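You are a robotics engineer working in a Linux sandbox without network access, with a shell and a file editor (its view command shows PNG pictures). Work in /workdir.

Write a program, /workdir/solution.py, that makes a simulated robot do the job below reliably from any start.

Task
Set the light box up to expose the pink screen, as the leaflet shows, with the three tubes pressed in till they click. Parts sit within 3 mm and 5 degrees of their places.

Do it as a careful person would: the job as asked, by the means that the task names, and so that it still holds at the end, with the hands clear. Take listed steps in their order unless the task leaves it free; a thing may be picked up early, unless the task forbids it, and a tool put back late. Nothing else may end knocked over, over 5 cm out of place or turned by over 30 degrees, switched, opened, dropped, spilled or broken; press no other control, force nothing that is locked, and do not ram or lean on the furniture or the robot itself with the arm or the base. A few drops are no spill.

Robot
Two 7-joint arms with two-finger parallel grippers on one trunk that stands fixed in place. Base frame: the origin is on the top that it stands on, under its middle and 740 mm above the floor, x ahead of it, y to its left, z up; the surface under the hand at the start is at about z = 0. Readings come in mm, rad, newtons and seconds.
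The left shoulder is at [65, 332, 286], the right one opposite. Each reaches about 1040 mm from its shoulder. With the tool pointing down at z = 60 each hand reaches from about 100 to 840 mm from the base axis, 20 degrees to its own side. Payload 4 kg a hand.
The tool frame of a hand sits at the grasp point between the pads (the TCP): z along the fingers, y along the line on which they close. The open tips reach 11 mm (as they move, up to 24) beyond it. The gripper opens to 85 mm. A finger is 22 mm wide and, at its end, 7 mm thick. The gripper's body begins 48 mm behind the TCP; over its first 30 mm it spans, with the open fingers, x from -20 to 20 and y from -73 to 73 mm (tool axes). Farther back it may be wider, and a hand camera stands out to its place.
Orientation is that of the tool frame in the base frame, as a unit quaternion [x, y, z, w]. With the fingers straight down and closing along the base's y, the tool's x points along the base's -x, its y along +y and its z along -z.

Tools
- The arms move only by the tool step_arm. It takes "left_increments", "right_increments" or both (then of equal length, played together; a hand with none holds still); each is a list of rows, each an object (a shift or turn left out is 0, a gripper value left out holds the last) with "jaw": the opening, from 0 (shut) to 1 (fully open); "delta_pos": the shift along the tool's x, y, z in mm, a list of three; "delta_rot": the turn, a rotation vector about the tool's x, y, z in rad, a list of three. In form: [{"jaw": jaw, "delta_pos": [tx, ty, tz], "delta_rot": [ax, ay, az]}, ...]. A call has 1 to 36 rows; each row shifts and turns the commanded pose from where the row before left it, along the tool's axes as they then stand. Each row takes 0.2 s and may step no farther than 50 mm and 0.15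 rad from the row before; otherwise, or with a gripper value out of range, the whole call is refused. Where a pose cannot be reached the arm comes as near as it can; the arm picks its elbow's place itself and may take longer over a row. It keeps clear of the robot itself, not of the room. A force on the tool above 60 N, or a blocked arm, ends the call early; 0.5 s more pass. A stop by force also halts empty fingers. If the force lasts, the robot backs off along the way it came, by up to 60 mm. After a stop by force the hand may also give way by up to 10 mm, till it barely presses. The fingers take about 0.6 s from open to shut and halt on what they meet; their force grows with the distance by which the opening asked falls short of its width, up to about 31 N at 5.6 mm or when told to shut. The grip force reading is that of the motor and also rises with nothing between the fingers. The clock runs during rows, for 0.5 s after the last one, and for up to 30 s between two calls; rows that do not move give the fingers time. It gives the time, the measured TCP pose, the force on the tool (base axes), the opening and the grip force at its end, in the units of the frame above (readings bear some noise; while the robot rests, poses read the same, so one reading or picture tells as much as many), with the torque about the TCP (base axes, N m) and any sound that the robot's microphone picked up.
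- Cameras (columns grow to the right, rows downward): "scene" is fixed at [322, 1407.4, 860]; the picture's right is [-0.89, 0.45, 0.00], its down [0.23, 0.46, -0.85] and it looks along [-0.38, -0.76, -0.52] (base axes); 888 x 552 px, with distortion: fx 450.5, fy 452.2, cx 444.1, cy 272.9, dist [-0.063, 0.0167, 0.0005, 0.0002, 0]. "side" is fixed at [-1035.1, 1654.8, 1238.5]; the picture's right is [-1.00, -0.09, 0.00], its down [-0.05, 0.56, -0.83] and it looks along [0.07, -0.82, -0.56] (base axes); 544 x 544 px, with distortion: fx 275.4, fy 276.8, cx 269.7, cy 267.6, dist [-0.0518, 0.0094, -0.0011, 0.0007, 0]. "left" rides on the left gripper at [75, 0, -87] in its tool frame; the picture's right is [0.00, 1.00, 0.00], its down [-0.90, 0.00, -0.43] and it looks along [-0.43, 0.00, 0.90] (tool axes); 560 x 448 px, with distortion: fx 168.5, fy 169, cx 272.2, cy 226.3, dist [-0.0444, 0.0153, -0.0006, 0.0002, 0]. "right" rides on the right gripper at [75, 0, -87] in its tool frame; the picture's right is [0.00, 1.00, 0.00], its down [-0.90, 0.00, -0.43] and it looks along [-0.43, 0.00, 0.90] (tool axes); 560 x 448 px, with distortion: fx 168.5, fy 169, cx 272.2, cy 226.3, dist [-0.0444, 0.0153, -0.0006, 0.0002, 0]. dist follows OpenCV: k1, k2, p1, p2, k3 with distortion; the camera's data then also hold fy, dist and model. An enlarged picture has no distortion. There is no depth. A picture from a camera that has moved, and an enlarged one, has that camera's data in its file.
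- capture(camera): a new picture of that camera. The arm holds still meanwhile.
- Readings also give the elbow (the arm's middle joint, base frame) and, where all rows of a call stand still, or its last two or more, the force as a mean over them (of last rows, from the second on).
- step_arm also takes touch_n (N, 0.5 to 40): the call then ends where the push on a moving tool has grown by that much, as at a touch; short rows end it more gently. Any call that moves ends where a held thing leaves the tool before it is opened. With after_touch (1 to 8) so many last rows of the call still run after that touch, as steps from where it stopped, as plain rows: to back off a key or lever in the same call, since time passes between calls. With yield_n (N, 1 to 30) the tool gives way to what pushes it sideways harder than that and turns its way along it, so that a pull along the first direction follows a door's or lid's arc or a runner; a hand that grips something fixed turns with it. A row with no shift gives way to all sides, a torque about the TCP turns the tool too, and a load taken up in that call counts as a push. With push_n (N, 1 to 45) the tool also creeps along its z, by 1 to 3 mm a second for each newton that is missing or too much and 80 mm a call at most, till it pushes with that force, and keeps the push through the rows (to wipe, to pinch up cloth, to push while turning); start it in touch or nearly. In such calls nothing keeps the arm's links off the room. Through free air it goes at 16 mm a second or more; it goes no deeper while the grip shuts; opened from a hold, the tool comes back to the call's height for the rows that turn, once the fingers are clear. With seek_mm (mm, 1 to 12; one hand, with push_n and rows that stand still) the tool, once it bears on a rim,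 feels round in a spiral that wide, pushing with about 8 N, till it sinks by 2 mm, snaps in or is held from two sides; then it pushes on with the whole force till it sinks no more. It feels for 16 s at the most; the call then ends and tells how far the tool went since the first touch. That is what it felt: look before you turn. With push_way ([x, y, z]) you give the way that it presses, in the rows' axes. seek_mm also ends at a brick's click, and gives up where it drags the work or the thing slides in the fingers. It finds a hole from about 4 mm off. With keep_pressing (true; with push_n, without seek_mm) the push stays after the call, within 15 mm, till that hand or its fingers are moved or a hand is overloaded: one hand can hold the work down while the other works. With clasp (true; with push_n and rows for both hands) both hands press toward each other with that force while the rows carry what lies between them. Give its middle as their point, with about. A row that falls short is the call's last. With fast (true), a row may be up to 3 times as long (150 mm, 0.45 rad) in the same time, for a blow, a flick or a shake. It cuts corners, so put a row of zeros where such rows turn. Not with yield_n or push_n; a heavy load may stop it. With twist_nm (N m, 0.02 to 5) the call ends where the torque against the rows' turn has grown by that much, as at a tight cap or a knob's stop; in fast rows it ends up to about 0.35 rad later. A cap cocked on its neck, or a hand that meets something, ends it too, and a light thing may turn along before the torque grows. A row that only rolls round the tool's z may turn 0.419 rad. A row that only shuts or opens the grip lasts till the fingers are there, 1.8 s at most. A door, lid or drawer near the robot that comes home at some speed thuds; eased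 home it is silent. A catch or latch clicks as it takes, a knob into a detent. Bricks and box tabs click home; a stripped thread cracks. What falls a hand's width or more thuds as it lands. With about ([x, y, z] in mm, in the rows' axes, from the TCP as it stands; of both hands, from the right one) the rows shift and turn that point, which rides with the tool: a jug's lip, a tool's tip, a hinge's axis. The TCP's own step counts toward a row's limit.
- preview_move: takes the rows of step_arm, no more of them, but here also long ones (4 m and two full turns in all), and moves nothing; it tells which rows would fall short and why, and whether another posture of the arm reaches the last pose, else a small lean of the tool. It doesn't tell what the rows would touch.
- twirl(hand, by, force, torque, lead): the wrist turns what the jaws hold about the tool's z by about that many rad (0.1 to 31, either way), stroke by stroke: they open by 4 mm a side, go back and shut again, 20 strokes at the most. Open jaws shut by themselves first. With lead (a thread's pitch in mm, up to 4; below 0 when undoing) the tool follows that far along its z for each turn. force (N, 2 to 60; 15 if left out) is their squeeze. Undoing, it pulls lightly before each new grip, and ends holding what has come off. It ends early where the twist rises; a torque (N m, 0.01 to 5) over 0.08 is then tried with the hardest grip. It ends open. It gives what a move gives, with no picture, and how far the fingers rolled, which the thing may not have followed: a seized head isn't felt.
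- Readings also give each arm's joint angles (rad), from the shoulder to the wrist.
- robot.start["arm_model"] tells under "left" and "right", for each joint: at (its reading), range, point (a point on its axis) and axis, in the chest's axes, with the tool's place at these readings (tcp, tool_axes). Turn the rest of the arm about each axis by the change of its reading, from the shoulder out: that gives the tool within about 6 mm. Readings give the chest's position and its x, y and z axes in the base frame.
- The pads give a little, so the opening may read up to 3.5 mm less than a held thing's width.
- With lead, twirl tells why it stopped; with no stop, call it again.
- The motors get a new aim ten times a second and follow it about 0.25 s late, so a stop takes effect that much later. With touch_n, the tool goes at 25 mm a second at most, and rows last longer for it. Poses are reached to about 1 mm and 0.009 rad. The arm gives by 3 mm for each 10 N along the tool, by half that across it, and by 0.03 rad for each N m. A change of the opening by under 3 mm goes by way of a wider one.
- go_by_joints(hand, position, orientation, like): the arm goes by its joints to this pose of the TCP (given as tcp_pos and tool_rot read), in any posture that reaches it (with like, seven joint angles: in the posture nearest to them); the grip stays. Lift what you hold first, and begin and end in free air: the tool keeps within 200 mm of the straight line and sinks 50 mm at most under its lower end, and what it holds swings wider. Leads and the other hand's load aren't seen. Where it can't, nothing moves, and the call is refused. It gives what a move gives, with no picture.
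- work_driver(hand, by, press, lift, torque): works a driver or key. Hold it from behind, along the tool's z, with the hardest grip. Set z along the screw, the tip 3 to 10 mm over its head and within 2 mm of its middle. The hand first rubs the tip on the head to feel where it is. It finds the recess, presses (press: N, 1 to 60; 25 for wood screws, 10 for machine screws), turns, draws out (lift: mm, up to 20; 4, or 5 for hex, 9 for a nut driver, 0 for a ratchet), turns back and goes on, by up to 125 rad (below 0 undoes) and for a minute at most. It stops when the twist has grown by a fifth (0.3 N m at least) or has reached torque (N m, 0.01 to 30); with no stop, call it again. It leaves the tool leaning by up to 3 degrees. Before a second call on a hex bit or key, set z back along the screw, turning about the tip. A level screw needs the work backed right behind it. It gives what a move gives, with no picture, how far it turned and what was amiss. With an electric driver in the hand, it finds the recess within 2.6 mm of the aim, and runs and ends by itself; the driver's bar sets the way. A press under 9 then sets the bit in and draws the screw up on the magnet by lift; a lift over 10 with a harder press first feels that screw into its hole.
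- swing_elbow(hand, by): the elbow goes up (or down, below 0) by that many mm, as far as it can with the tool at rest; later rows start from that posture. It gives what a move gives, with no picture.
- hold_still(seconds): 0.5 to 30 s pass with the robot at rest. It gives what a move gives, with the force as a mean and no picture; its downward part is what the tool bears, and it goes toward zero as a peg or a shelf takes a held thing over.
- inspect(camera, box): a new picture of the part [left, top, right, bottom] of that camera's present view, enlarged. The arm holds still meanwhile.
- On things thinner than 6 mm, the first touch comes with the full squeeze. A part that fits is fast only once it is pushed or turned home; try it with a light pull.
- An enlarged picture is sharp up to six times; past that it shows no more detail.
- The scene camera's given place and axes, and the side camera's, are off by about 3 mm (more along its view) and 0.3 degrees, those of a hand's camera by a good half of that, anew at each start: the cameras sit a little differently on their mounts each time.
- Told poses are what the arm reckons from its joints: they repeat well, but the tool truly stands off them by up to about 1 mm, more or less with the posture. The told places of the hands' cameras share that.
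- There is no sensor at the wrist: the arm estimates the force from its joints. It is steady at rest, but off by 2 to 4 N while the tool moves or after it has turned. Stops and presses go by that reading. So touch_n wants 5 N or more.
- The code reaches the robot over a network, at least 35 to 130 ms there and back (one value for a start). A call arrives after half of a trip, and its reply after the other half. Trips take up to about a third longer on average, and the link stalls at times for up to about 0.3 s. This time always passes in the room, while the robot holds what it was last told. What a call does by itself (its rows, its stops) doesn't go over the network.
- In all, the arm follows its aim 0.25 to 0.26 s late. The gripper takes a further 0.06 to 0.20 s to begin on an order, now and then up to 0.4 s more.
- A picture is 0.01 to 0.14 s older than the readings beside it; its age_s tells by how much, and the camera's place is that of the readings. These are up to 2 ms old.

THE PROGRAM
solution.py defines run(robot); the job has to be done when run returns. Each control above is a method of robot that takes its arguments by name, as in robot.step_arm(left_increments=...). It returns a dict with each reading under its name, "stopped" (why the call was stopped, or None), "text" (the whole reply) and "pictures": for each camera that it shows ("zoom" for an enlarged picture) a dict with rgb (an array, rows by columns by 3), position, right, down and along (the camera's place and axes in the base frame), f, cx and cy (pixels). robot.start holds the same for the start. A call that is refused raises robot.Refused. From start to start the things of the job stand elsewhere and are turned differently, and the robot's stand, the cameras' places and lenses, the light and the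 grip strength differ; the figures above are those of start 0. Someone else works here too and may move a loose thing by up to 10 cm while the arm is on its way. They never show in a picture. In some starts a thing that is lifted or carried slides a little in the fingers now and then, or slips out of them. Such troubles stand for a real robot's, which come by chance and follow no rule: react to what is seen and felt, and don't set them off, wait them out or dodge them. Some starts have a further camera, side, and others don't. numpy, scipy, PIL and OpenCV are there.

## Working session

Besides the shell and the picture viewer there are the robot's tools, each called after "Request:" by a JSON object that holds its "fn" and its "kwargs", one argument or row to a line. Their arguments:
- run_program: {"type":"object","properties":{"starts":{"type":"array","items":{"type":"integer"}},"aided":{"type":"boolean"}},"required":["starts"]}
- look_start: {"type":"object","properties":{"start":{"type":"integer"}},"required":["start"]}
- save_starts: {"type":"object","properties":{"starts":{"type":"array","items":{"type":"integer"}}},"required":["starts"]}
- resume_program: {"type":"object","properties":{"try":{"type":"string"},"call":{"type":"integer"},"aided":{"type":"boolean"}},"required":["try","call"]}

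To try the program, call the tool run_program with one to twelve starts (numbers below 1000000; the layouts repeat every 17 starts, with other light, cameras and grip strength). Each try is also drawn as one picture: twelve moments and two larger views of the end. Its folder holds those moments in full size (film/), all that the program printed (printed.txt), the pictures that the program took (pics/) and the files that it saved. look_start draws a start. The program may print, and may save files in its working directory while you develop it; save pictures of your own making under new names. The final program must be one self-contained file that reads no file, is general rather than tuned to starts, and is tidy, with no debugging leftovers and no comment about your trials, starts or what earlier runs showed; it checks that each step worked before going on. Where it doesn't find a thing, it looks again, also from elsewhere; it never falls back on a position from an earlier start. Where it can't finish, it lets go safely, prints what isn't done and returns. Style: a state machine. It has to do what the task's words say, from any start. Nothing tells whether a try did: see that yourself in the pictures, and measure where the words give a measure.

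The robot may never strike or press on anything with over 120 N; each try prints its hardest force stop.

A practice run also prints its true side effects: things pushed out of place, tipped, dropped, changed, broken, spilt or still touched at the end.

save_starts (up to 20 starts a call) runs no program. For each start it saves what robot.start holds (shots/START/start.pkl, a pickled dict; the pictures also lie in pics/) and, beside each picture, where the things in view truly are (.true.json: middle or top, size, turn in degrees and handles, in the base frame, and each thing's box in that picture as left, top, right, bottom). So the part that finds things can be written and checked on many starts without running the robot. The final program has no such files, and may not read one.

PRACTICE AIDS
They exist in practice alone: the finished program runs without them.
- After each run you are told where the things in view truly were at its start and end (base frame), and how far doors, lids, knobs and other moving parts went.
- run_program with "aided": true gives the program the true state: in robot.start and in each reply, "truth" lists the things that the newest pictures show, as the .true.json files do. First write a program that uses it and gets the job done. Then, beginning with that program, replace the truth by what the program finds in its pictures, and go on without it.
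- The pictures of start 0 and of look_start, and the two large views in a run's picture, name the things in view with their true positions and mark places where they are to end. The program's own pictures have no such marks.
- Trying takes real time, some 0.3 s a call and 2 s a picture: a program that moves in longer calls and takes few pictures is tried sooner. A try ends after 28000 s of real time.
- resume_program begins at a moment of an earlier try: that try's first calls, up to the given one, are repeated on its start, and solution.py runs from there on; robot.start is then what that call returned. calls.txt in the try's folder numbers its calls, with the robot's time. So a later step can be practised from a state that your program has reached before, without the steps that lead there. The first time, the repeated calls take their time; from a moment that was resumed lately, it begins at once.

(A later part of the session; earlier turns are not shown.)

Request:
{"fn": "run_program", "kwargs": {
  "starts": [9,10,11,12,13,14,15,16]
}}

```text
start 9: the program ran to its end; ended at 56 s after 27 calls; force stops 0; side effects: none; picture: runs/008_start9/film.png
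truly, at the start (base frame, mm): framed film glass middle [460.0, 535.0, 17.0], turned -164.0 degrees; coated screen middle [443.0, -100.0, 21.0], turned -89.0 degrees; pressure pad middle [238.0, -67.0, 43.0], turned 11.0 degrees; ring weight middle [89.0, -84.0, 14.0], turned 174.0 degrees; ring weight middle [297.0, -216.0, 23.0], turned 60.0 degrees; lamp tube middle [249.0, 414.0, 17.0], turned -90.0 degrees; lamp tube middle [190.0, 203.0, 8.0], turned 163.0 degrees; lamp tube middle [142.0, 483.0, 8.0], turned 38.0 degrees; light box middle [361.0, 165.0, 33.0], turned -90.0 degrees; pad board middle [368.0, -101.0, 5.0], turned -89.0 degrees; tube board middle [362.0, 455.0, 12.0], turned -90.0 degrees; light box leaflet middle [648.0, 170.0, 133.0], turned -90.0 degrees; yellow towel middle [618.0, -211.0, 26.0], its own corners [[628.0, -223.0, 3.0], [631.0, -322.0, 28.0], [616.0, -295.0, 52.0], [680.0, -98.0, 10.0]], 21% lying open; blue t-shirt middle [380.0, 782.0, 36.0], its own corners (two of the hem, then the upper outer ends) [[301.0, 782.0, 2.0], [373.0, 793.0, 2.0], [428.0, 690.0, 1.0], [326.0, 865.0, 1.0]], the middle of its top edge [463.0, 769.0, 5.0], 19% lying open
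truly, at the end (base frame, mm): framed film glass middle [460.0, 535.0, 17.0], turned -164.0 degrees; coated screen middle [443.0, -100.0, 21.0], turned -89.0 degrees; pressure pad middle [238.0, -67.0, 43.0], turned 11.0 degrees; ring weight middle [89.0, -84.0, 14.0], turned 174.0 degrees; ring weight middle [297.0, -216.0, 23.0], turned 60.0 degrees; lamp tube middle [249.0, 414.0, 17.0], turned -90.0 degrees; lamp tube middle [190.0, 203.0, 8.0], turned 163.0 degrees; lamp tube middle [142.0, 483.0, 8.0], turned 38.0 degrees; white tray middle [98.0, -530.0, 18.0], turned -90.0 degrees; folded green shorts middle [367.0, -520.0, 24.0], turned -89.0 degrees; folded blue t-shirt middle [130.0, 895.0, 31.0], turned -89.0 degrees; blue t-shirt middle [380.0, 782.0, 36.0], its own corners (two of the hem, then the upper outer ends) [[301.0, 782.0, 2.0], [373.0, 793.0, 2.0], [428.0, 690.0, 1.0], [326.0, 865.0, 1.0]], the middle of its top edge [463.0, 769.0, 5.0], 19% lying open; folded green shorts middle [359.0, -523.0, 8.0], turned -91.0 degrees; folded blue t-shirt middle [140.0, 899.0, 10.0], turned -91.0 degrees; tube board middle [362.0, 455.0, 12.0], turned -90.0 degrees

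start 10: the program ran to its end; ended at 57 s after 27 calls; force stops 0; side effects: none; picture: runs/008_start10/film.png
truly, at the start (base frame, mm): framed film glass middle [499.0, 480.0, 17.0], turned -179.0 degrees; coated screen middle [442.0, -161.0, 21.0], turned -95.0 degrees; pressure pad middle [238.0, -86.0, 43.0], turned 19.0 degrees; ring weight middle [182.0, 72.0, 14.0], turned -72.0 degrees; ring weight middle [48.0, -188.0, 14.0], turned 57.0 degrees; lamp tube middle [376.0, 308.0, 8.0], turned 179.0 degrees; lamp tube middle [269.0, 455.0, 23.0], turned -90.0 degrees; lamp tube middle [181.0, 463.0, 13.0], turned -58.0 degrees; blue t-shirt middle [380.0, 782.0, 36.0], its own corners (two of the hem, then the upper outer ends) [[301.0, 782.0, 2.0], [373.0, 793.0, 2.0], [428.0, 690.0, 1.0], [326.0, 865.0, 1.0]], the middle of its top edge [463.0, 769.0, 5.0], 19% lying open; light box middle [361.0, 165.0, 33.0], turned -90.0 degrees; tube board middle [362.0, 455.0, 12.0], turned -90.0 degrees; pad board middle [367.0, -154.0, 5.0], turned -95.0 degrees; light box leaflet middle [648.0, 170.0, 133.0], turned -90.0 degrees; yellow towel middle [618.0, -211.0, 26.0], its own corners [[628.0, -223.0, 3.0], [631.0, -322.0, 28.0], [616.0, -295.0, 52.0], [680.0, -98.0, 10.0]], 21% lying open
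truly, at the end (base frame, mm): framed film glass middle [499.0, 480.0, 17.0], turned -179.0 degrees; coated screen middle [442.0, -161.0, 21.0], turned -95.0 degrees; pressure pad middle [238.0, -86.0, 43.0], turned 19.0 degrees; ring weight middle [182.0, 72.0, 14.0], turned -72.0 degrees; ring weight middle [48.0, -188.0, 14.0], turned 57.0 degrees; lamp tube middle [376.0, 308.0, 8.0], turned 179.0 degrees; lamp tube middle [269.0, 455.0, 23.0], turned -90.0 degrees; lamp tube middle [181.0, 463.0, 13.0], turned -58.0 degrees; white tray middle [98.0, -530.0, 18.0], turned -90.0 degrees; folded green shorts middle [367.0, -520.0, 24.0], turned -89.0 degrees; folded blue t-shirt middle [130.0, 895.0, 31.0], turned -89.0 degrees; blue t-shirt middle [380.0, 782.0, 36.0], its own corners (two of the hem, then the upper outer ends) [[301.0, 782.0, 2.0], [373.0, 793.0, 2.0], [428.0, 690.0, 1.0], [326.0, 865.0, 1.0]], the middle of its top edge [463.0, 769.0, 5.0], 19% lying open; folded green shorts middle [359.0, -523.0, 8.0], turned -91.0 degrees; folded blue t-shirt middle [140.0, 899.0, 10.0], turned -91.0 degrees; tube board middle [362.0, 455.0, 12.0], turned -90.0 degrees

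start 11: the program ran to its end; ended at 66 s after 27 calls; force stops 0; side effects: none; picture: runs/008_start11/film.png
truly, at the start (base frame, mm): framed film glass middle [429.0, 312.0, 17.0], turned -89.0 degrees; coated screen middle [406.0, -340.0, 21.0], turned -80.0 degrees; pressure pad middle [177.0, -64.0, 34.0], turned -110.0 degrees; ring weight middle [140.0, -420.0, 14.0], turned 27.0 degrees; ring weight middle [254.0, -301.0, 23.0], turned -170.0 degrees; lamp tube middle [158.0, 315.0, 8.0], turned 89.0 degrees; lamp tube middle [180.0, 76.0, 8.0], turned -148.0 degrees; lamp tube middle [298.0, 252.0, 23.0], turned -93.0 degrees; tube board middle [349.0, 249.0, 12.0], turned -93.0 degrees; light box leaflet middle [631.0, -13.0, 133.0], turned -89.0 degrees; light box middle [361.0, -35.0, 33.0], turned -90.0 degrees; pad board middle [332.0, -353.0, 5.0], turned -80.0 degrees; yellow towel middle [618.0, -411.0, 26.0], its own corners [[628.0, -423.0, 3.0], [631.0, -522.0, 28.0], [616.0, -495.0, 52.0], [680.0, -298.0, 10.0]], 21% lying open
truly, at the end (base frame, mm): framed film glass middle [429.0, 312.0, 17.0], turned -89.0 degrees; coated screen middle [406.0, -340.0, 21.0], turned -80.0 degrees; pressure pad middle [177.0, -64.0, 34.0], turned -110.0 degrees; ring weight middle [140.0, -420.0, 14.0], turned 27.0 degrees; ring weight middle [254.0, -301.0, 23.0], turned -170.0 degrees; lamp tube middle [158.0, 315.0, 8.0], turned 89.0 degrees; lamp tube middle [180.0, 76.0, 8.0], turned -148.0 degrees; lamp tube middle [298.0, 252.0, 23.0], turned -93.0 degrees; folded blue t-shirt middle [130.0, 695.0, 31.0], turned -89.0 degrees; folded blue t-shirt middle [140.0, 699.0, 10.0], turned -91.0 degrees; white tray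 middle [98.0, -730.0, 18.0], turned -90.0 degrees; folded green shorts middle [367.0, -720.0, 24.0], turned -89.0 degrees; blue t-shirt middle [380.0, 582.0, 36.0], its own corners (two of the hem, then the upper outer ends) [[301.0, 582.0, 2.0], [373.0, 593.0, 2.0], [428.0, 490.0, 1.0], [326.0, 665.0, 1.0]], the middle of its top edge [463.0, 569.0, 5.0], 19% lying open; folded green shorts middle [359.0, -723.0, 8.0], turned -91.0 degrees

start 12: the program ran to its end; ended at 65 s after 27 calls; force stops 0; side effects: none; picture: runs/008_start12/film.png
truly, at the start (base frame, mm): framed film glass middle [425.0, 262.0, 17.0], turned -91.0 degrees; coated screen middle [426.0, -322.0, 21.0], turned -87.0 degrees; pressure pad middle [179.0, -114.0, 34.0], turned -110.0 degrees; ring weight middle [212.0, -262.0, 23.0], turned 74.0 degrees; ring weight middle [485.0, -146.0, 14.0], turned 166.0 degrees; lamp tube middle [143.0, 256.0, 13.0], turned 1.0 degrees; lamp tube middle [195.0, 334.0, 15.0], turned -172.0 degrees; lamp tube middle [158.0, 58.0, 8.0], turned 57.0 degrees; light box middle [361.0, -35.0, 33.0], turned -90.0 degrees; light box leaflet middle [648.0, -22.0, 133.0], turned -92.0 degrees; tube board middle [360.0, 262.0, 12.0], turned -91.0 degrees; pad board middle [351.0, -326.0, 5.0], turned -87.0 degrees; yellow towel middle [618.0, -411.0, 26.0], its own corners [[628.0, -423.0, 3.0], [631.0, -522.0, 28.0], [616.0, -495.0, 52.0], [680.0, -298.0, 10.0]], 21% lying open
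truly, at the end (base frame, mm): framed film glass middle [425.0, 262.0, 17.0], turned -91.0 degrees; coated screen middle [426.0, -322.0, 21.0], turned -87.0 degrees; pressure pad middle [179.0, -114.0, 34.0], turned -110.0 degrees; ring weight middle [212.0, -262.0, 23.0], turned 74.0 degrees; ring weight middle [485.0, -146.0, 14.0], turned 166.0 degrees; lamp tube middle [143.0, 256.0, 13.0], turned 1.0 degrees; lamp tube middle [195.0, 334.0, 15.0], turned -172.0 degrees; lamp tube middle [158.0, 58.0, 8.0], turned 57.0 degrees; folded blue t-shirt middle [130.0, 695.0, 31.0], turned -89.0 degrees; folded blue t-shirt middle [140.0, 699.0, 10.0], turned -91.0 degrees; white tray middle [98.0, -730.0, 18.0], turned -90.0 degrees; folded green shorts middle [367.0, -720.0, 24.0], turned -89.0 degrees; blue t-shirt middle [380.0, 582.0, 36.0], its own corners (two of the hem, then the upper outer ends) [[301.0, 582.0, 2.0], [373.0, 593.0, 2.0], [428.0, 490.0, 1.0], [326.0, 665.0, 1.0]], the middle of its top edge [463.0, 569.0, 5.0], 19% lying open; folded green shorts middle [359.0, -723.0, 8.0], turned -91.0 degrees

start 13: the program ran to its end; ended at 66 s after 27 calls; force stops 0; side effects: none; picture: runs/008_start13/film.png
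truly, at the start (base frame, mm): framed film glass middle [491.0, 319.0, 16.0], turned -86.0 degrees; coated screen middle [451.0, -323.0, 21.0], turned -92.0 degrees; pressure pad middle [302.0, -248.0, 43.0], turned 98.0 degrees; ring weight middle [233.0, -453.0, 20.0], turned -174.0 degrees; ring weight middle [156.0, -308.0, 14.0], turned 76.0 degrees; lamp tube middle [161.0, 171.0, 8.0], turned -67.0 degrees; lamp tube middle [321.0, 100.0, 8.0], turned -171.0 degrees; lamp tube middle [346.0, 333.0, 17.0], turned 103.0 degrees; light box leaflet middle [648.0, -30.0, 133.0], turned -90.0 degrees; light box middle [361.0, -35.0, 33.0], turned -90.0 degrees; tube board middle [362.0, 255.0, 12.0], turned -90.0 degrees; pad board middle [376.0, -321.0, 5.0], turned -92.0 degrees; yellow towel middle [618.0, -411.0, 26.0], its own corners [[628.0, -423.0, 3.0], [631.0, -521.0, 28.0], [616.0, -494.0, 52.0], [680.0, -298.0, 10.0]], 21% lying open
truly, at the end (base frame, mm): framed film glass middle [491.0, 319.0, 16.0], turned -86.0 degrees; coated screen middle [451.0, -323.0, 21.0], turned -92.0 degrees; pressure pad middle [302.0, -248.0, 43.0], turned 98.0 degrees; ring weight middle [233.0, -453.0, 20.0], turned -174.0 degrees; ring weight middle [156.0, -308.0, 14.0], turned 76.0 degrees; lamp tube middle [161.0, 171.0, 8.0], turned -67.0 degrees; lamp tube middle [321.0, 100.0, 8.0], turned -171.0 degrees; lamp tube middle [346.0, 333.0, 17.0], turned 103.0 degrees; folded blue t-shirt middle [130.0, 695.0, 31.0], turned -89.0 degrees; folded blue t-shirt middle [140.0, 699.0, 10.0], turned -91.0 degrees; white tray middle [98.0, -730.0, 18.0], turned -90.0 degrees; folded green shorts middle [367.0, -720.0, 24.0], turned -89.0 degrees; blue t-shirt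 middle [380.0, 582.0, 36.0], its own corners (two of the hem, then the upper outer ends) [[301.0, 583.0, 2.0], [373.0, 593.0, 2.0], [427.0, 490.0, 1.0], [325.0, 665.0, 1.0]], the middle of its top edge [463.0, 569.0, 5.0], 19% lying open; folded green shorts middle [359.0, -723.0, 8.0], turned -91.0 degrees

start 14: the program ran to its end; ended at 57 s after 27 calls; force stops 0; side effects: none; picture: runs/008_start14/film.png
truly, at the start (base frame, mm): framed film glass middle [436.0, 341.0, 17.0], turned -91.0 degrees; coated screen middle [432.0, -202.0, 21.0], turned -85.0 degrees; pressure pad middle [155.0, -79.0, 40.0], turned 179.0 degrees; ring weight middle [113.0, -226.0, 14.0], turned -101.0 degrees; ring weight middle [280.0, -338.0, 23.0], turned -46.0 degrees; lamp tube middle [165.0, 246.0, 13.0], turned 177.0 degrees; lamp tube middle [175.0, 414.0, 8.0], turned -94.0 degrees; lamp tube middle [321.0, 343.0, 23.0], turned -91.0 degrees; tube board middle [371.0, 342.0, 12.0], turned -91.0 degrees; pad board middle [357.0, -209.0, 5.0], turned -85.0 degrees; light box middle [361.0, 65.0, 33.0], turned -90.0 degrees; light box leaflet middle [651.0, 95.0, 133.0], turned -91.0 degrees; yellow towel middle [618.0, -311.0, 26.0], its own corners [[628.0, -323.0, 3.0], [631.0, -422.0, 28.0], [616.0, -395.0, 52.0], [680.0, -198.0, 10.0]], 21% lying open; blue t-shirt middle [380.0, 682.0, 36.0], its own corners (two of the hem, then the upper outer ends) [[301.0, 682.0, 2.0], [373.0, 693.0, 2.0], [428.0, 590.0, 1.0], [326.0, 765.0, 1.0]], the middle of its top edge [463.0, 669.0, 5.0], 19% lying open
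truly, at the end (base frame, mm): framed film glass middle [436.0, 341.0, 17.0], turned -91.0 degrees; coated screen middle [432.0, -202.0, 21.0], turned -85.0 degrees; pressure pad middle [155.0, -79.0, 40.0], turned 179.0 degrees; ring weight middle [113.0, -226.0, 14.0], turned -101.0 degrees; ring weight middle [280.0, -338.0, 23.0], turned -46.0 degrees; lamp tube middle [165.0, 246.0, 13.0], turned 177.0 degrees; lamp tube middle [175.0, 414.0, 8.0], turned -94.0 degrees; lamp tube middle [321.0, 343.0, 23.0], turned -91.0 degrees; white tray middle [98.0, -630.0, 18.0], turned -90.0 degrees; folded blue t-shirt middle [130.0, 795.0, 31.0], turned -89.0 degrees; folded blue t-shirt middle [140.0, 799.0, 10.0], turned -91.0 degrees; blue t-shirt middle [380.0, 682.0, 36.0], its own corners (two of the hem, then the upper outer ends) [[301.0, 682.0, 2.0], [373.0, 693.0, 2.0], [428.0, 590.0, 1.0], [326.0, 765.0, 1.0]], the middle of its top edge [463.0, 669.0, 5.0], 19% lying open; folded green shorts middle [367.0, -620.0, 24.0], turned -89.0 degrees; folded green shorts middle [359.0, -623.0, 8.0], turned -91.0 degrees

start 15: the program ran to its end; ended at 53 s after 27 calls; force stops 0; side effects: none; picture: runs/008_start15/film.png
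truly, at the start (base frame, mm): framed film glass middle [430.0, 455.0, 17.0], turned -93.0 degrees; coated screen middle [441.0, -112.0, 21.0], turned -88.0 degrees; pressure pad middle [179.0, 24.0, 40.0], turned -104.0 degrees; ring weight middle [122.0, -175.0, 14.0], turned 156.0 degrees; ring weight middle [326.0, -155.0, 23.0], turned -3.0 degrees; lamp tube middle [170.0, 526.0, 13.0], turned 46.0 degrees; lamp tube middle [309.0, 440.0, 21.0], turned -89.0 degrees; lamp tube middle [154.0, 330.0, 8.0], turned 76.0 degrees; light box middle [361.0, 165.0, 33.0], turned -90.0 degrees; pad board middle [366.0, -115.0, 5.0], turned -88.0 degrees; tube board middle [365.0, 459.0, 12.0], turned -93.0 degrees; light box leaflet middle [651.0, 169.0, 133.0], turned -90.0 degrees; blue t-shirt middle [380.0, 782.0, 36.0], its own corners (two of the hem, then the upper outer ends) [[301.0, 783.0, 2.0], [373.0, 793.0, 2.0], [427.0, 690.0, 1.0], [325.0, 865.0, 1.0]], the middle of its top edge [462.0, 769.0, 5.0], 19% lying open; yellow towel middle [618.0, -211.0, 26.0], its own corners [[628.0, -223.0, 3.0], [631.0, -321.0, 28.0], [616.0, -294.0, 52.0], [680.0, -98.0, 10.0]], 21% lying open
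truly, at the end (base frame, mm): framed film glass middle [430.0, 455.0, 17.0], turned -93.0 degrees; coated screen middle [441.0, -112.0, 21.0], turned -88.0 degrees; pressure pad middle [179.0, 24.0, 40.0], turned -104.0 degrees; ring weight middle [122.0, -175.0, 14.0], turned 156.0 degrees; ring weight middle [326.0, -155.0, 23.0], turned -3.0 degrees; lamp tube middle [170.0, 526.0, 13.0], turned 46.0 degrees; lamp tube middle [309.0, 440.0, 21.0], turned -89.0 degrees; lamp tube middle [154.0, 330.0, 8.0], turned 76.0 degrees; white tray middle [98.0, -530.0, 18.0], turned -90.0 degrees; folded green shorts middle [367.0, -520.0, 24.0], turned -89.0 degrees; folded blue t-shirt middle [130.0, 895.0, 31.0], turned -89.0 degrees; blue t-shirt middle [380.0, 782.0, 36.0], its own corners (two of the hem, then the upper outer ends) [[301.0, 783.0, 2.0], [373.0, 793.0, 2.0], [427.0, 690.0, 1.0], [325.0, 865.0, 1.0]], the middle of its top edge [462.0, 769.0, 5.0], 19% lying open; folded green shorts middle [359.0, -523.0, 8.0], turned -91.0 degrees; folded blue t-shirt middle [140.0, 899.0, 10.0], turned -91.0 degrees; tube board middle [365.0, 459.0, 12.0], turned -93.0 degrees

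start 16: the program ran to its end; ended at 67 s after 27 calls; force stops 0; side effects: none; picture: runs/008_start16/film.png
truly, at the start (base frame, mm): framed film glass middle [402.0, 313.0, 17.0], turned -90.0 degrees; coated screen middle [436.0, -307.0, 21.0], turned 80.0 degrees; pressure pad middle [195.0, -87.0, 39.0], turned 88.0 degrees; ring weight middle [199.0, -269.0, 21.0], turned -108.0 degrees; ring weight middle [293.0, -393.0, 23.0], turned 137.0 degrees; lamp tube middle [220.0, 335.0, 23.0], turned -89.0 degrees; lamp tube middle [145.0, 198.0, 13.0], turned -154.0 degrees; lamp tube middle [174.0, 343.0, 8.0], turned 105.0 degrees; tube board middle [355.0, 337.0, 12.0], turned -89.0 degrees; light box leaflet middle [643.0, 8.0, 133.0], turned -91.0 degrees; light box middle [361.0, 15.0, 33.0], turned -90.0 degrees; pad board middle [363.0, -274.0, 5.0], turned -88.0 degrees; yellow towel middle [618.0, -361.0, 26.0], its own corners [[628.0, -373.0, 3.0], [631.0, -471.0, 28.0], [616.0, -444.0, 52.0], [680.0, -248.0, 10.0]], 21% lying open
truly, at the end (base frame, mm): framed film glass middle [402.0, 313.0, 17.0], turned -90.0 degrees; coated screen middle [436.0, -307.0, 21.0], turned 80.0 degrees; pressure pad middle [195.0, -87.0, 39.0], turned 88.0 degrees; ring weight middle [199.0, -269.0, 21.0], turned -108.0 degrees; ring weight middle [293.0, -393.0, 23.0], turned 137.0 degrees; lamp tube middle [220.0, 335.0, 23.0], turned -89.0 degrees; lamp tube middle [145.0, 198.0, 13.0], turned -154.0 degrees; lamp tube middle [174.0, 343.0, 8.0], turned 105.0 degrees; folded blue t-shirt middle [130.0, 745.0, 31.0], turned -89.0 degrees; white tray middle [98.0, -680.0, 18.0], turned -90.0 degrees; folded blue t-shirt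 middle [140.0, 749.0, 10.0], turned -91.0 degrees; folded green shorts middle [367.0, -670.0, 24.0], turned -89.0 degrees; blue t-shirt middle [380.0, 632.0, 36.0], its own corners (two of the hem, then the upper outer ends) [[301.0, 633.0, 2.0], [373.0, 643.0, 2.0], [427.0, 540.0, 1.0], [325.0, 715.0, 1.0]], the middle of its top edge [463.0, 619.0, 5.0], 19% lying open; folded green shorts middle [359.0, -673.0, 8.0], turned -91.0 degrees
```

```bash
cd /workdir; ls runs
```

```text
002_start0
003_start0
004_start0
004_start3
005_start0
006_start0
007_start0
007_start1
007_start2
007_start3
007_start4
007_start5
007_start6
007_start7
007_start8
008_start10
008_start11
008_start12
008_start13
008_start14
008_start15
008_start16
008_start9
```

```bash
cd /workdir && ls && ls src dev runs shots | head -100
```

```text
dev
pics
runs
shots
solution.py
src
start0
dev:
base.py
cal1.py
collect_survey.py
fing.pkl
fing.py
fing2.py
mont.py
ortho.py

runs:
002_start0
003_start0
004_start0
004_start3
005_start0
006_start0
007_start0
007_start1
007_start2
007_start3
007_start4
007_start5
007_start6
007_start7
007_start8
008_start10
008_start11
008_start12
008_start13
008_start14
008_start15
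008_start16
008_start9

shots:
0
1
10
11
12
13
14
15
16
2
3
4
5
6
7
8
9

src:
p1_geometry.py
```

```bash
cd /workdir && cat src/p1_geometry.py && cat dev/collect_survey.py && cat dev/ortho.py && cat dev/mont.py
```

```text
"""Sets up the light box: tubes, film glass, pink screen, pressure pad and ring weights.

Lengths are in mm, angles in rad unless a name says degrees, poses are 4 x 4 matrices
in the robot's base frame. A part's own frame lies in the middle of its underside with
x along its length; a tube's lies in its centre.
"""
import itertools

import cv2
import numpy as np
from scipy.ndimage import gaussian_filter1d
from scipy.spatial.transform import Rotation

X, Y, Z = np.eye(3)
HANDS = ("left", "right")


class Trouble(Exception):
    """A step did not go as planned."""


# ---------------------------------------------------------------- poses

def make_pose(rotation=np.eye(3), position=(0, 0, 0)):
    pose = np.eye(4)
    pose[:3, :3], pose[:3, 3] = rotation, position
    return pose


def shift(x=0.0, y=0.0, z=0.0):
    return make_pose(position=(x, y, z))


def turn(axis, angle):
    return make_pose(cv2.Rodrigues(np.asarray(axis, float) * angle)[0])


def inverse(pose):
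    return make_pose(pose[:3, :3].T, -pose[:3, :3].T @ pose[:3, 3])


def apply(pose, points):
    return np.asarray(points, float) @ pose[:3, :3].T + pose[:3, 3]


def unit(vectors):
    return vectors / np.maximum(np.linalg.norm(vectors, axis=-1, keepdims=True), 1e-9)


def yaw_of(pose):
    return np.arctan2(pose[1, 0], pose[0, 0])


def tilt_of(pose):
    return np.arccos(np.clip(pose[2, 2], -1, 1))


def rotation_between(a, b):
    """The rotation vector from a to b, in a's axes."""
    return Rotation.from_matrix(a[:3, :3].T @ b[:3, :3]).as_rotvec()


def gap_between(a, b):
    """How far two poses differ: (mm, rad)."""
    return np.linalg.norm(a[:3, 3] - b[:3, 3]), np.linalg.norm(rotation_between(a, b))


def blend(a, b, share):
    pose = a @ turn(rotation_between(a, b), share)
    pose[:3, 3] = a[:3, 3] + share * (b[:3, 3] - a[:3, 3])
    return pose


def pointing_down(x, y, z, yaw):
    """The tool upright, with its camera on the side opposite to the direction yaw."""
    return shift(x, y, z) @ turn(Z, yaw) @ turn(Y, np.pi)
"""Sets up the light box: tubes, film glass, pink screen, pressure pad and ring weights.

Lengths are in mm, angles in rad unless a name says degrees, poses are 4 x 4 matrices
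in the robot's base frame. A part's own frame lies in the middle of its underside with
x along its length; a tube's lies in its centre.
"""
import itertools

import cv2
import numpy as np
from scipy.ndimage import gaussian_filter1d
from scipy.spatial.transform import Rotation

X, Y, Z = np.eye(3)
HANDS = ("left", "right")


class Trouble(Exception):
    """A step did not go as planned."""


# ---------------------------------------------------------------- poses

def make_pose(rotation=np.eye(3), position=(0, 0, 0)):
    pose = np.eye(4)
    pose[:3, :3], pose[:3, 3] = rotation, position
    return pose


def shift(x=0.0, y=0.0, z=0.0):
    return make_pose(position=(x, y, z))


def turn(axis, angle):
    return make_pose(cv2.Rodrigues(np.asarray(axis, float) * angle)[0])


def inverse(pose):
    return make_pose(pose[:3, :3].T, -pose[:3, :3].T @ pose[:3, 3])


def apply(pose, points):
    return np.asarray(points, float) @ pose[:3, :3].T + pose[:3, 3]


def unit(vectors):
    return vectors / np.maximum(np.linalg.norm(vectors, axis=-1, keepdims=True), 1e-9)


def yaw_of(pose):
    return np.arctan2(pose[1, 0], pose[0, 0])


def tilt_of(pose):
    return np.arccos(np.clip(pose[2, 2], -1, 1))


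def rotation_between(a, b):
    """The rotation vector from a to b, in a's axes."""
    return Rotation.from_matrix(a[:3, :3].T @ b[:3, :3]).as_rotvec()


def gap_between(a, b):
    """How far two poses differ: (mm, rad)."""
    return np.linalg.norm(a[:3, 3] - b[:3, 3]), np.linalg.norm(rotation_between(a, b))


def blend(a, b, share):
    pose = a @ turn(rotation_between(a, b), share)
    pose[:3, 3] = a[:3, 3] + share * (b[:3, 3] - a[:3, 3])
    return pose


def pointing_down(x, y, z, yaw):
    """The tool upright, with its camera on the side opposite to the direction yaw."""
    return shift(x, y, z) @ turn(Z, yaw) @ turn(Y, np.pi)
import numpy as np, cv2, pickle
from scipy.spatial.transform import Rotation as Rot
def down(yaw_deg=0.0, pitch_deg=0.0):
    R=Rot.from_euler('z',yaw_deg,degrees=True)*Rot.from_euler('y',pitch_deg,degrees=True)*Rot.from_quat([0,1,0,0])
    return R.as_matrix()
class A:
    def __init__(s,robot):
        s.r=robot; s.last=robot.start; s.n=0
    def pose(s,h):
        return np.array(s.last[h+'_tcp_pos'],float),Rot.from_quat(s.last[h+'_tool_rot']).as_matrix()
    def rows(s,p0,R0,p1,R1,step=45,ang=0.14,jaw=None):
        rv=Rot.from_matrix(R0.T@R1).as_rotvec()
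        n=max(1,int(np.ceil(max(np.linalg.norm(p1-p0)/step,np.linalg.norm(rv)/ang))))
        out=[];R=R0
        for i in range(n):
            row={'delta_pos':(R.T@(p1-p0)/n).tolist(),'delta_rot':(rv/n).tolist()}
            if jaw is not None: row['jaw']=jaw
            out.append(row);R=R@Rot.from_rotvec(rv/n).as_matrix()
        return out
    def go(s,h,p,R,jaw=None,step=45,**kw):
        p0,R0=s.pose(h)
        rows=s.rows(p0,R0,np.array(p,float),R,step=step,jaw=jaw)
        for i in range(0,len(rows),36):
            s.last=s.r.step_arm(**{h+'_increments':rows[i:i+36]},**kw)
        p0,R0=s.pose(h)
        print('go',h,np.round(p,1),'->',p0,'stopped',s.last['stopped'],list(s.last.get('pictures',{})))
        return s.last
    def save(s,name,pic):
        pickle.dump(pic,open(name+'.pkl','wb'))
        cv2.imwrite(name+'.png',pic['rgb'][:,:,::-1])
    def cap(s,h,name):
        r=s.r.capture(camera=h); s.save(name,r['pictures'][h]); return r
    def zoom(s,h,box,name):
        r=s.r.inspect(camera=h,box=[int(b) for b in box]); s.save(name,r['pictures']['zoom']); return r
def project(pic,P):
    P=np.atleast_2d(P)-pic['position']
    x=P@pic['right'];y=P@pic['down'];z=P@pic['along']
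    x=x/z;y=y/z
    d=pic.get('dist')
    if d is not None:
        r2=x*x+y*y;k=1+d[0]*r2+d[1]*r2*r2+d[4]*r2**3
        x,y=x*k+2*d[2]*x*y+d[3]*(r2+2*x*x),y*k+d[2]*(r2+2*y*y)+2*d[3]*x*y
    return np.c_[pic['cx']+pic['f']*x,pic['cy']+pic.get('fy',pic['f'])*y]
import time
def posture(h,T):
    s=1 if h=='left' else -1
    w=T[:3,3]-309.5*T[:3,2]-[60,330*s,286]; az=np.arctan2(w[1],w[0]); d=np.linalg.norm(w)
    q4=np.arccos((d*d-420**2-314**2)/(2*420*314)); q2=np.arccos(w[2]/d)-np.arctan2(314*np.sin(q4),420+314*np.cos(q4))
    M=(turn(Z,az)@turn(Y,q2+q4))[:3,:3].T@T[:3,:3]
    a=np.arctan2(M[1,2],M[0,2]); q6=np.arccos(M[2,2]); b=np.arctan2(M[2,1],-M[2,0])%(2*np.pi)
    return [-az,q2,0,q4,s*a,q6,s*(b-np.pi)] if h=='left' else [az,q2,0,q4,s*a,q6,s*(b-np.pi)]
def jump(a,h,T):
    q=[float(v) for v in posture(h,T)]
    t0=a.last['t']
    a.last=a.r.go_by_joints(hand=h,position=T[:3,3].tolist(),orientation=Rot.from_matrix(T[:3,:3]).as_quat().tolist(),like=q)
    if a.last['stopped']: print(h,T[:3,3].round(),np.round(q,2),a.last[h+'_joint angles'],a.last[h+'_tcp_pos'],round(a.last['t']-t0,1),a.last['stopped'])
def cap(a,h,name):
    a.last=a.r.hold_still(seconds=0.5)
    r=a.r.capture(camera=h); z=r['pictures'][h]; z['state']={k:v for k,v in a.last.items() if k not in('pictures','text')}; z['hand']=h; pickle.dump(z,open(name+'.pkl','wb')); return r
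def run(robot):
    a=A(robot); pickle.dump(robot.start,open('start.pkl','wb'))
    park={'left':pointing_down(150,650,320,np.radians(255)),'right':pointing_down(150,-650,320,np.radians(105))}
    jump(a,'right',park['right'])
    for h,ys,yaw in(('left',(20,230,440),np.pi/2),('right',(-20,-220,-400),-np.pi/2)):
        s=1 if h=='left' else -1
        for i,y in enumerate(ys):
            jump(a,h,pointing_down(350,y,290,-yaw)); cap(a,h,f'sv_{h}_{i}')
        jump(a,h,pointing_down(260,130*s,290,np.pi)); cap(a,h,f'sv_{h}_3')
        jump(a,h,park[h])
import sys; sys.path.insert(0,'/workdir/dev')
from base import *
def ortho(pic,c,yaw,z,hw,hh,s,grid=10,label=True):
    # u (image right) = local x (yaw), v (image up) = local y
    a=np.radians(yaw); ex=np.array([np.cos(a),np.sin(a),0]); ey=np.array([-np.sin(a),np.cos(a),0])
    u=np.arange(-hw,hw,1/s); v=np.arange(hh,-hh,-1/s)
    U,V=np.meshgrid(u,v)
    P=np.array([c[0],c[1],z])+U[...,None]*ex+V[...,None]*ey
    q=project(pic,P.reshape(-1,3)).reshape(*U.shape,2).astype(np.float32)
    im=cv2.remap(pic['rgb'],q[...,0],q[...,1],cv2.INTER_CUBIC)[:,:,::-1].copy()
    im=np.clip(255*(im/255.)**0.7,0,255).astype(np.uint8)
    if grid:
        ov=im.copy()
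        for g in range(-int(hw//grid)*grid,int(hw)+1,grid):
            x=int(round((g+hw)*s)); cv2.line(ov,(x,0),(x,im.shape[0]),(0,255,0),1)
            if g%(2*grid)==0: cv2.putText(im,str(g),(x+2,12),0,0.4,(0,255,255),1);cv2.putText(ov,str(g),(x+2,12),0,0.4,(0,255,255),1)
        for g in range(-int(hh//grid)*grid,int(hh)+1,grid):
            y=int(round((hh-g)*s)); cv2.line(ov,(0,y),(im.shape[1],y),(0,255,0),1)
            if g%(2*grid)==0: cv2.putText(im,str(g),(2,y-2),0,0.4,(0,255,255),1);cv2.putText(ov,str(g),(2,y-2),0,0.4,(0,255,255),1)
        im=cv2.addWeighted(im,0.75,ov,0.25,0)
    return im
def L(f): return pickle.load(open(f+'.pkl','rb'))
def ray(pic,uv):
    uv=np.atleast_2d(np.array(uv,float))
    x=(uv[:,0]-pic['cx'])/pic['f'];y=(uv[:,1]-pic['cy'])/pic.get('fy',pic['f'])
    if pic.get('dist') is not None:
        q=cv2.undistortPoints(np.c_[x,y][:,None,:],np.eye(3),np.array(pic['dist']))[:,0]; x,y=q[:,0],q[:,1]
    d=x[:,None]*pic['right']+y[:,None]*pic['down']+pic['along']
    return d/np.linalg.norm(d,axis=1)[:,None]
def onz(pic,uv,z):
    d=ray(pic,uv); return pic['position']+d*((z-pic['position'][2])/d[:,2])[:,None]
def tri(*obs):
    A_=np.zeros((3,3));b=np.zeros(3)
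    for pic,uv in obs:
        d=ray(pic,uv)[0];M=np.eye(3)-np.outer(d,d);A_+=M;b+=M@pic['position']
    return np.linalg.solve(A_,b)
def orthoP(pic,o,ex,ey,x0,x1,y0,y1,s,grid=10,gamma=0.6):
    u=np.arange(x0,x1,1/s); v=np.arange(y0,y1,1/s)
    U,V=np.meshgrid(u,v)
    P=o+U[...,None]*ex+V[...,None]*ey
    q=project(pic,P.reshape(-1,3)).reshape(*U.shape,2).astype(np.float32)
    im=cv2.remap(pic['rgb'],q[...,0],q[...,1],cv2.INTER_CUBIC)[:,:,::-1].copy()
    im=np.clip(255*(im/255.)**gamma,0,255).astype(np.uint8)
    ov=im.copy()
    for g in range(int(np.ceil(x0/grid))*grid,int(x1),grid):
        x=int(round((g-x0)*s)); cv2.line(ov,(x,0),(x,im.shape[0]),(0,255,0),1)
        if g%(2*grid)==0:
            for I in(im,ov): cv2.putText(I,str(g),(x+2,12),0,0.4,(0,0,255),1)
    for g in range(int(np.ceil(y0/grid))*grid,int(y1),grid):
        y=int(round((g-y0)*s)); cv2.line(ov,(0,y),(im.shape[1],y),(0,255,0),1)
        if g%(2*grid)==0:
            for I in(im,ov): cv2.putText(I,str(g),(2,y-2),0,0.4,(0,0,255),1)
    return cv2.addWeighted(im,0.75,ov,0.25,0)
import sys,cv2,numpy as np
out=sys.argv[1]; cols=int(sys.argv[2]); rot='-r' in sys.argv
fs=[f for f in sys.argv[3:] if f!='-r']
ims=[]
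for f in fs:
    im=cv2.imread(f)
    if rot: im=im[::-1,::-1].copy()
    s=min(560/im.shape[1],448/im.shape[0]); im=cv2.resize(im,None,fx=s,fy=s,interpolation=cv2.INTER_AREA)
    c=np.zeros((448,560,3),np.uint8); c[:im.shape[0],:im.shape[1]]=im[:448,:560]
    cv2.putText(c,'/'.join(f.split('/')[-2:])[-40:],(4,14),0,0.45,(0,255,255),1); ims.append(c)
while len(ims)%cols: ims.append(ims[0]*0)
cv2.imwrite(out,np.vstack([np.hstack(ims[i:i+cols]) for i in range(0,len(ims),cols)]))
```

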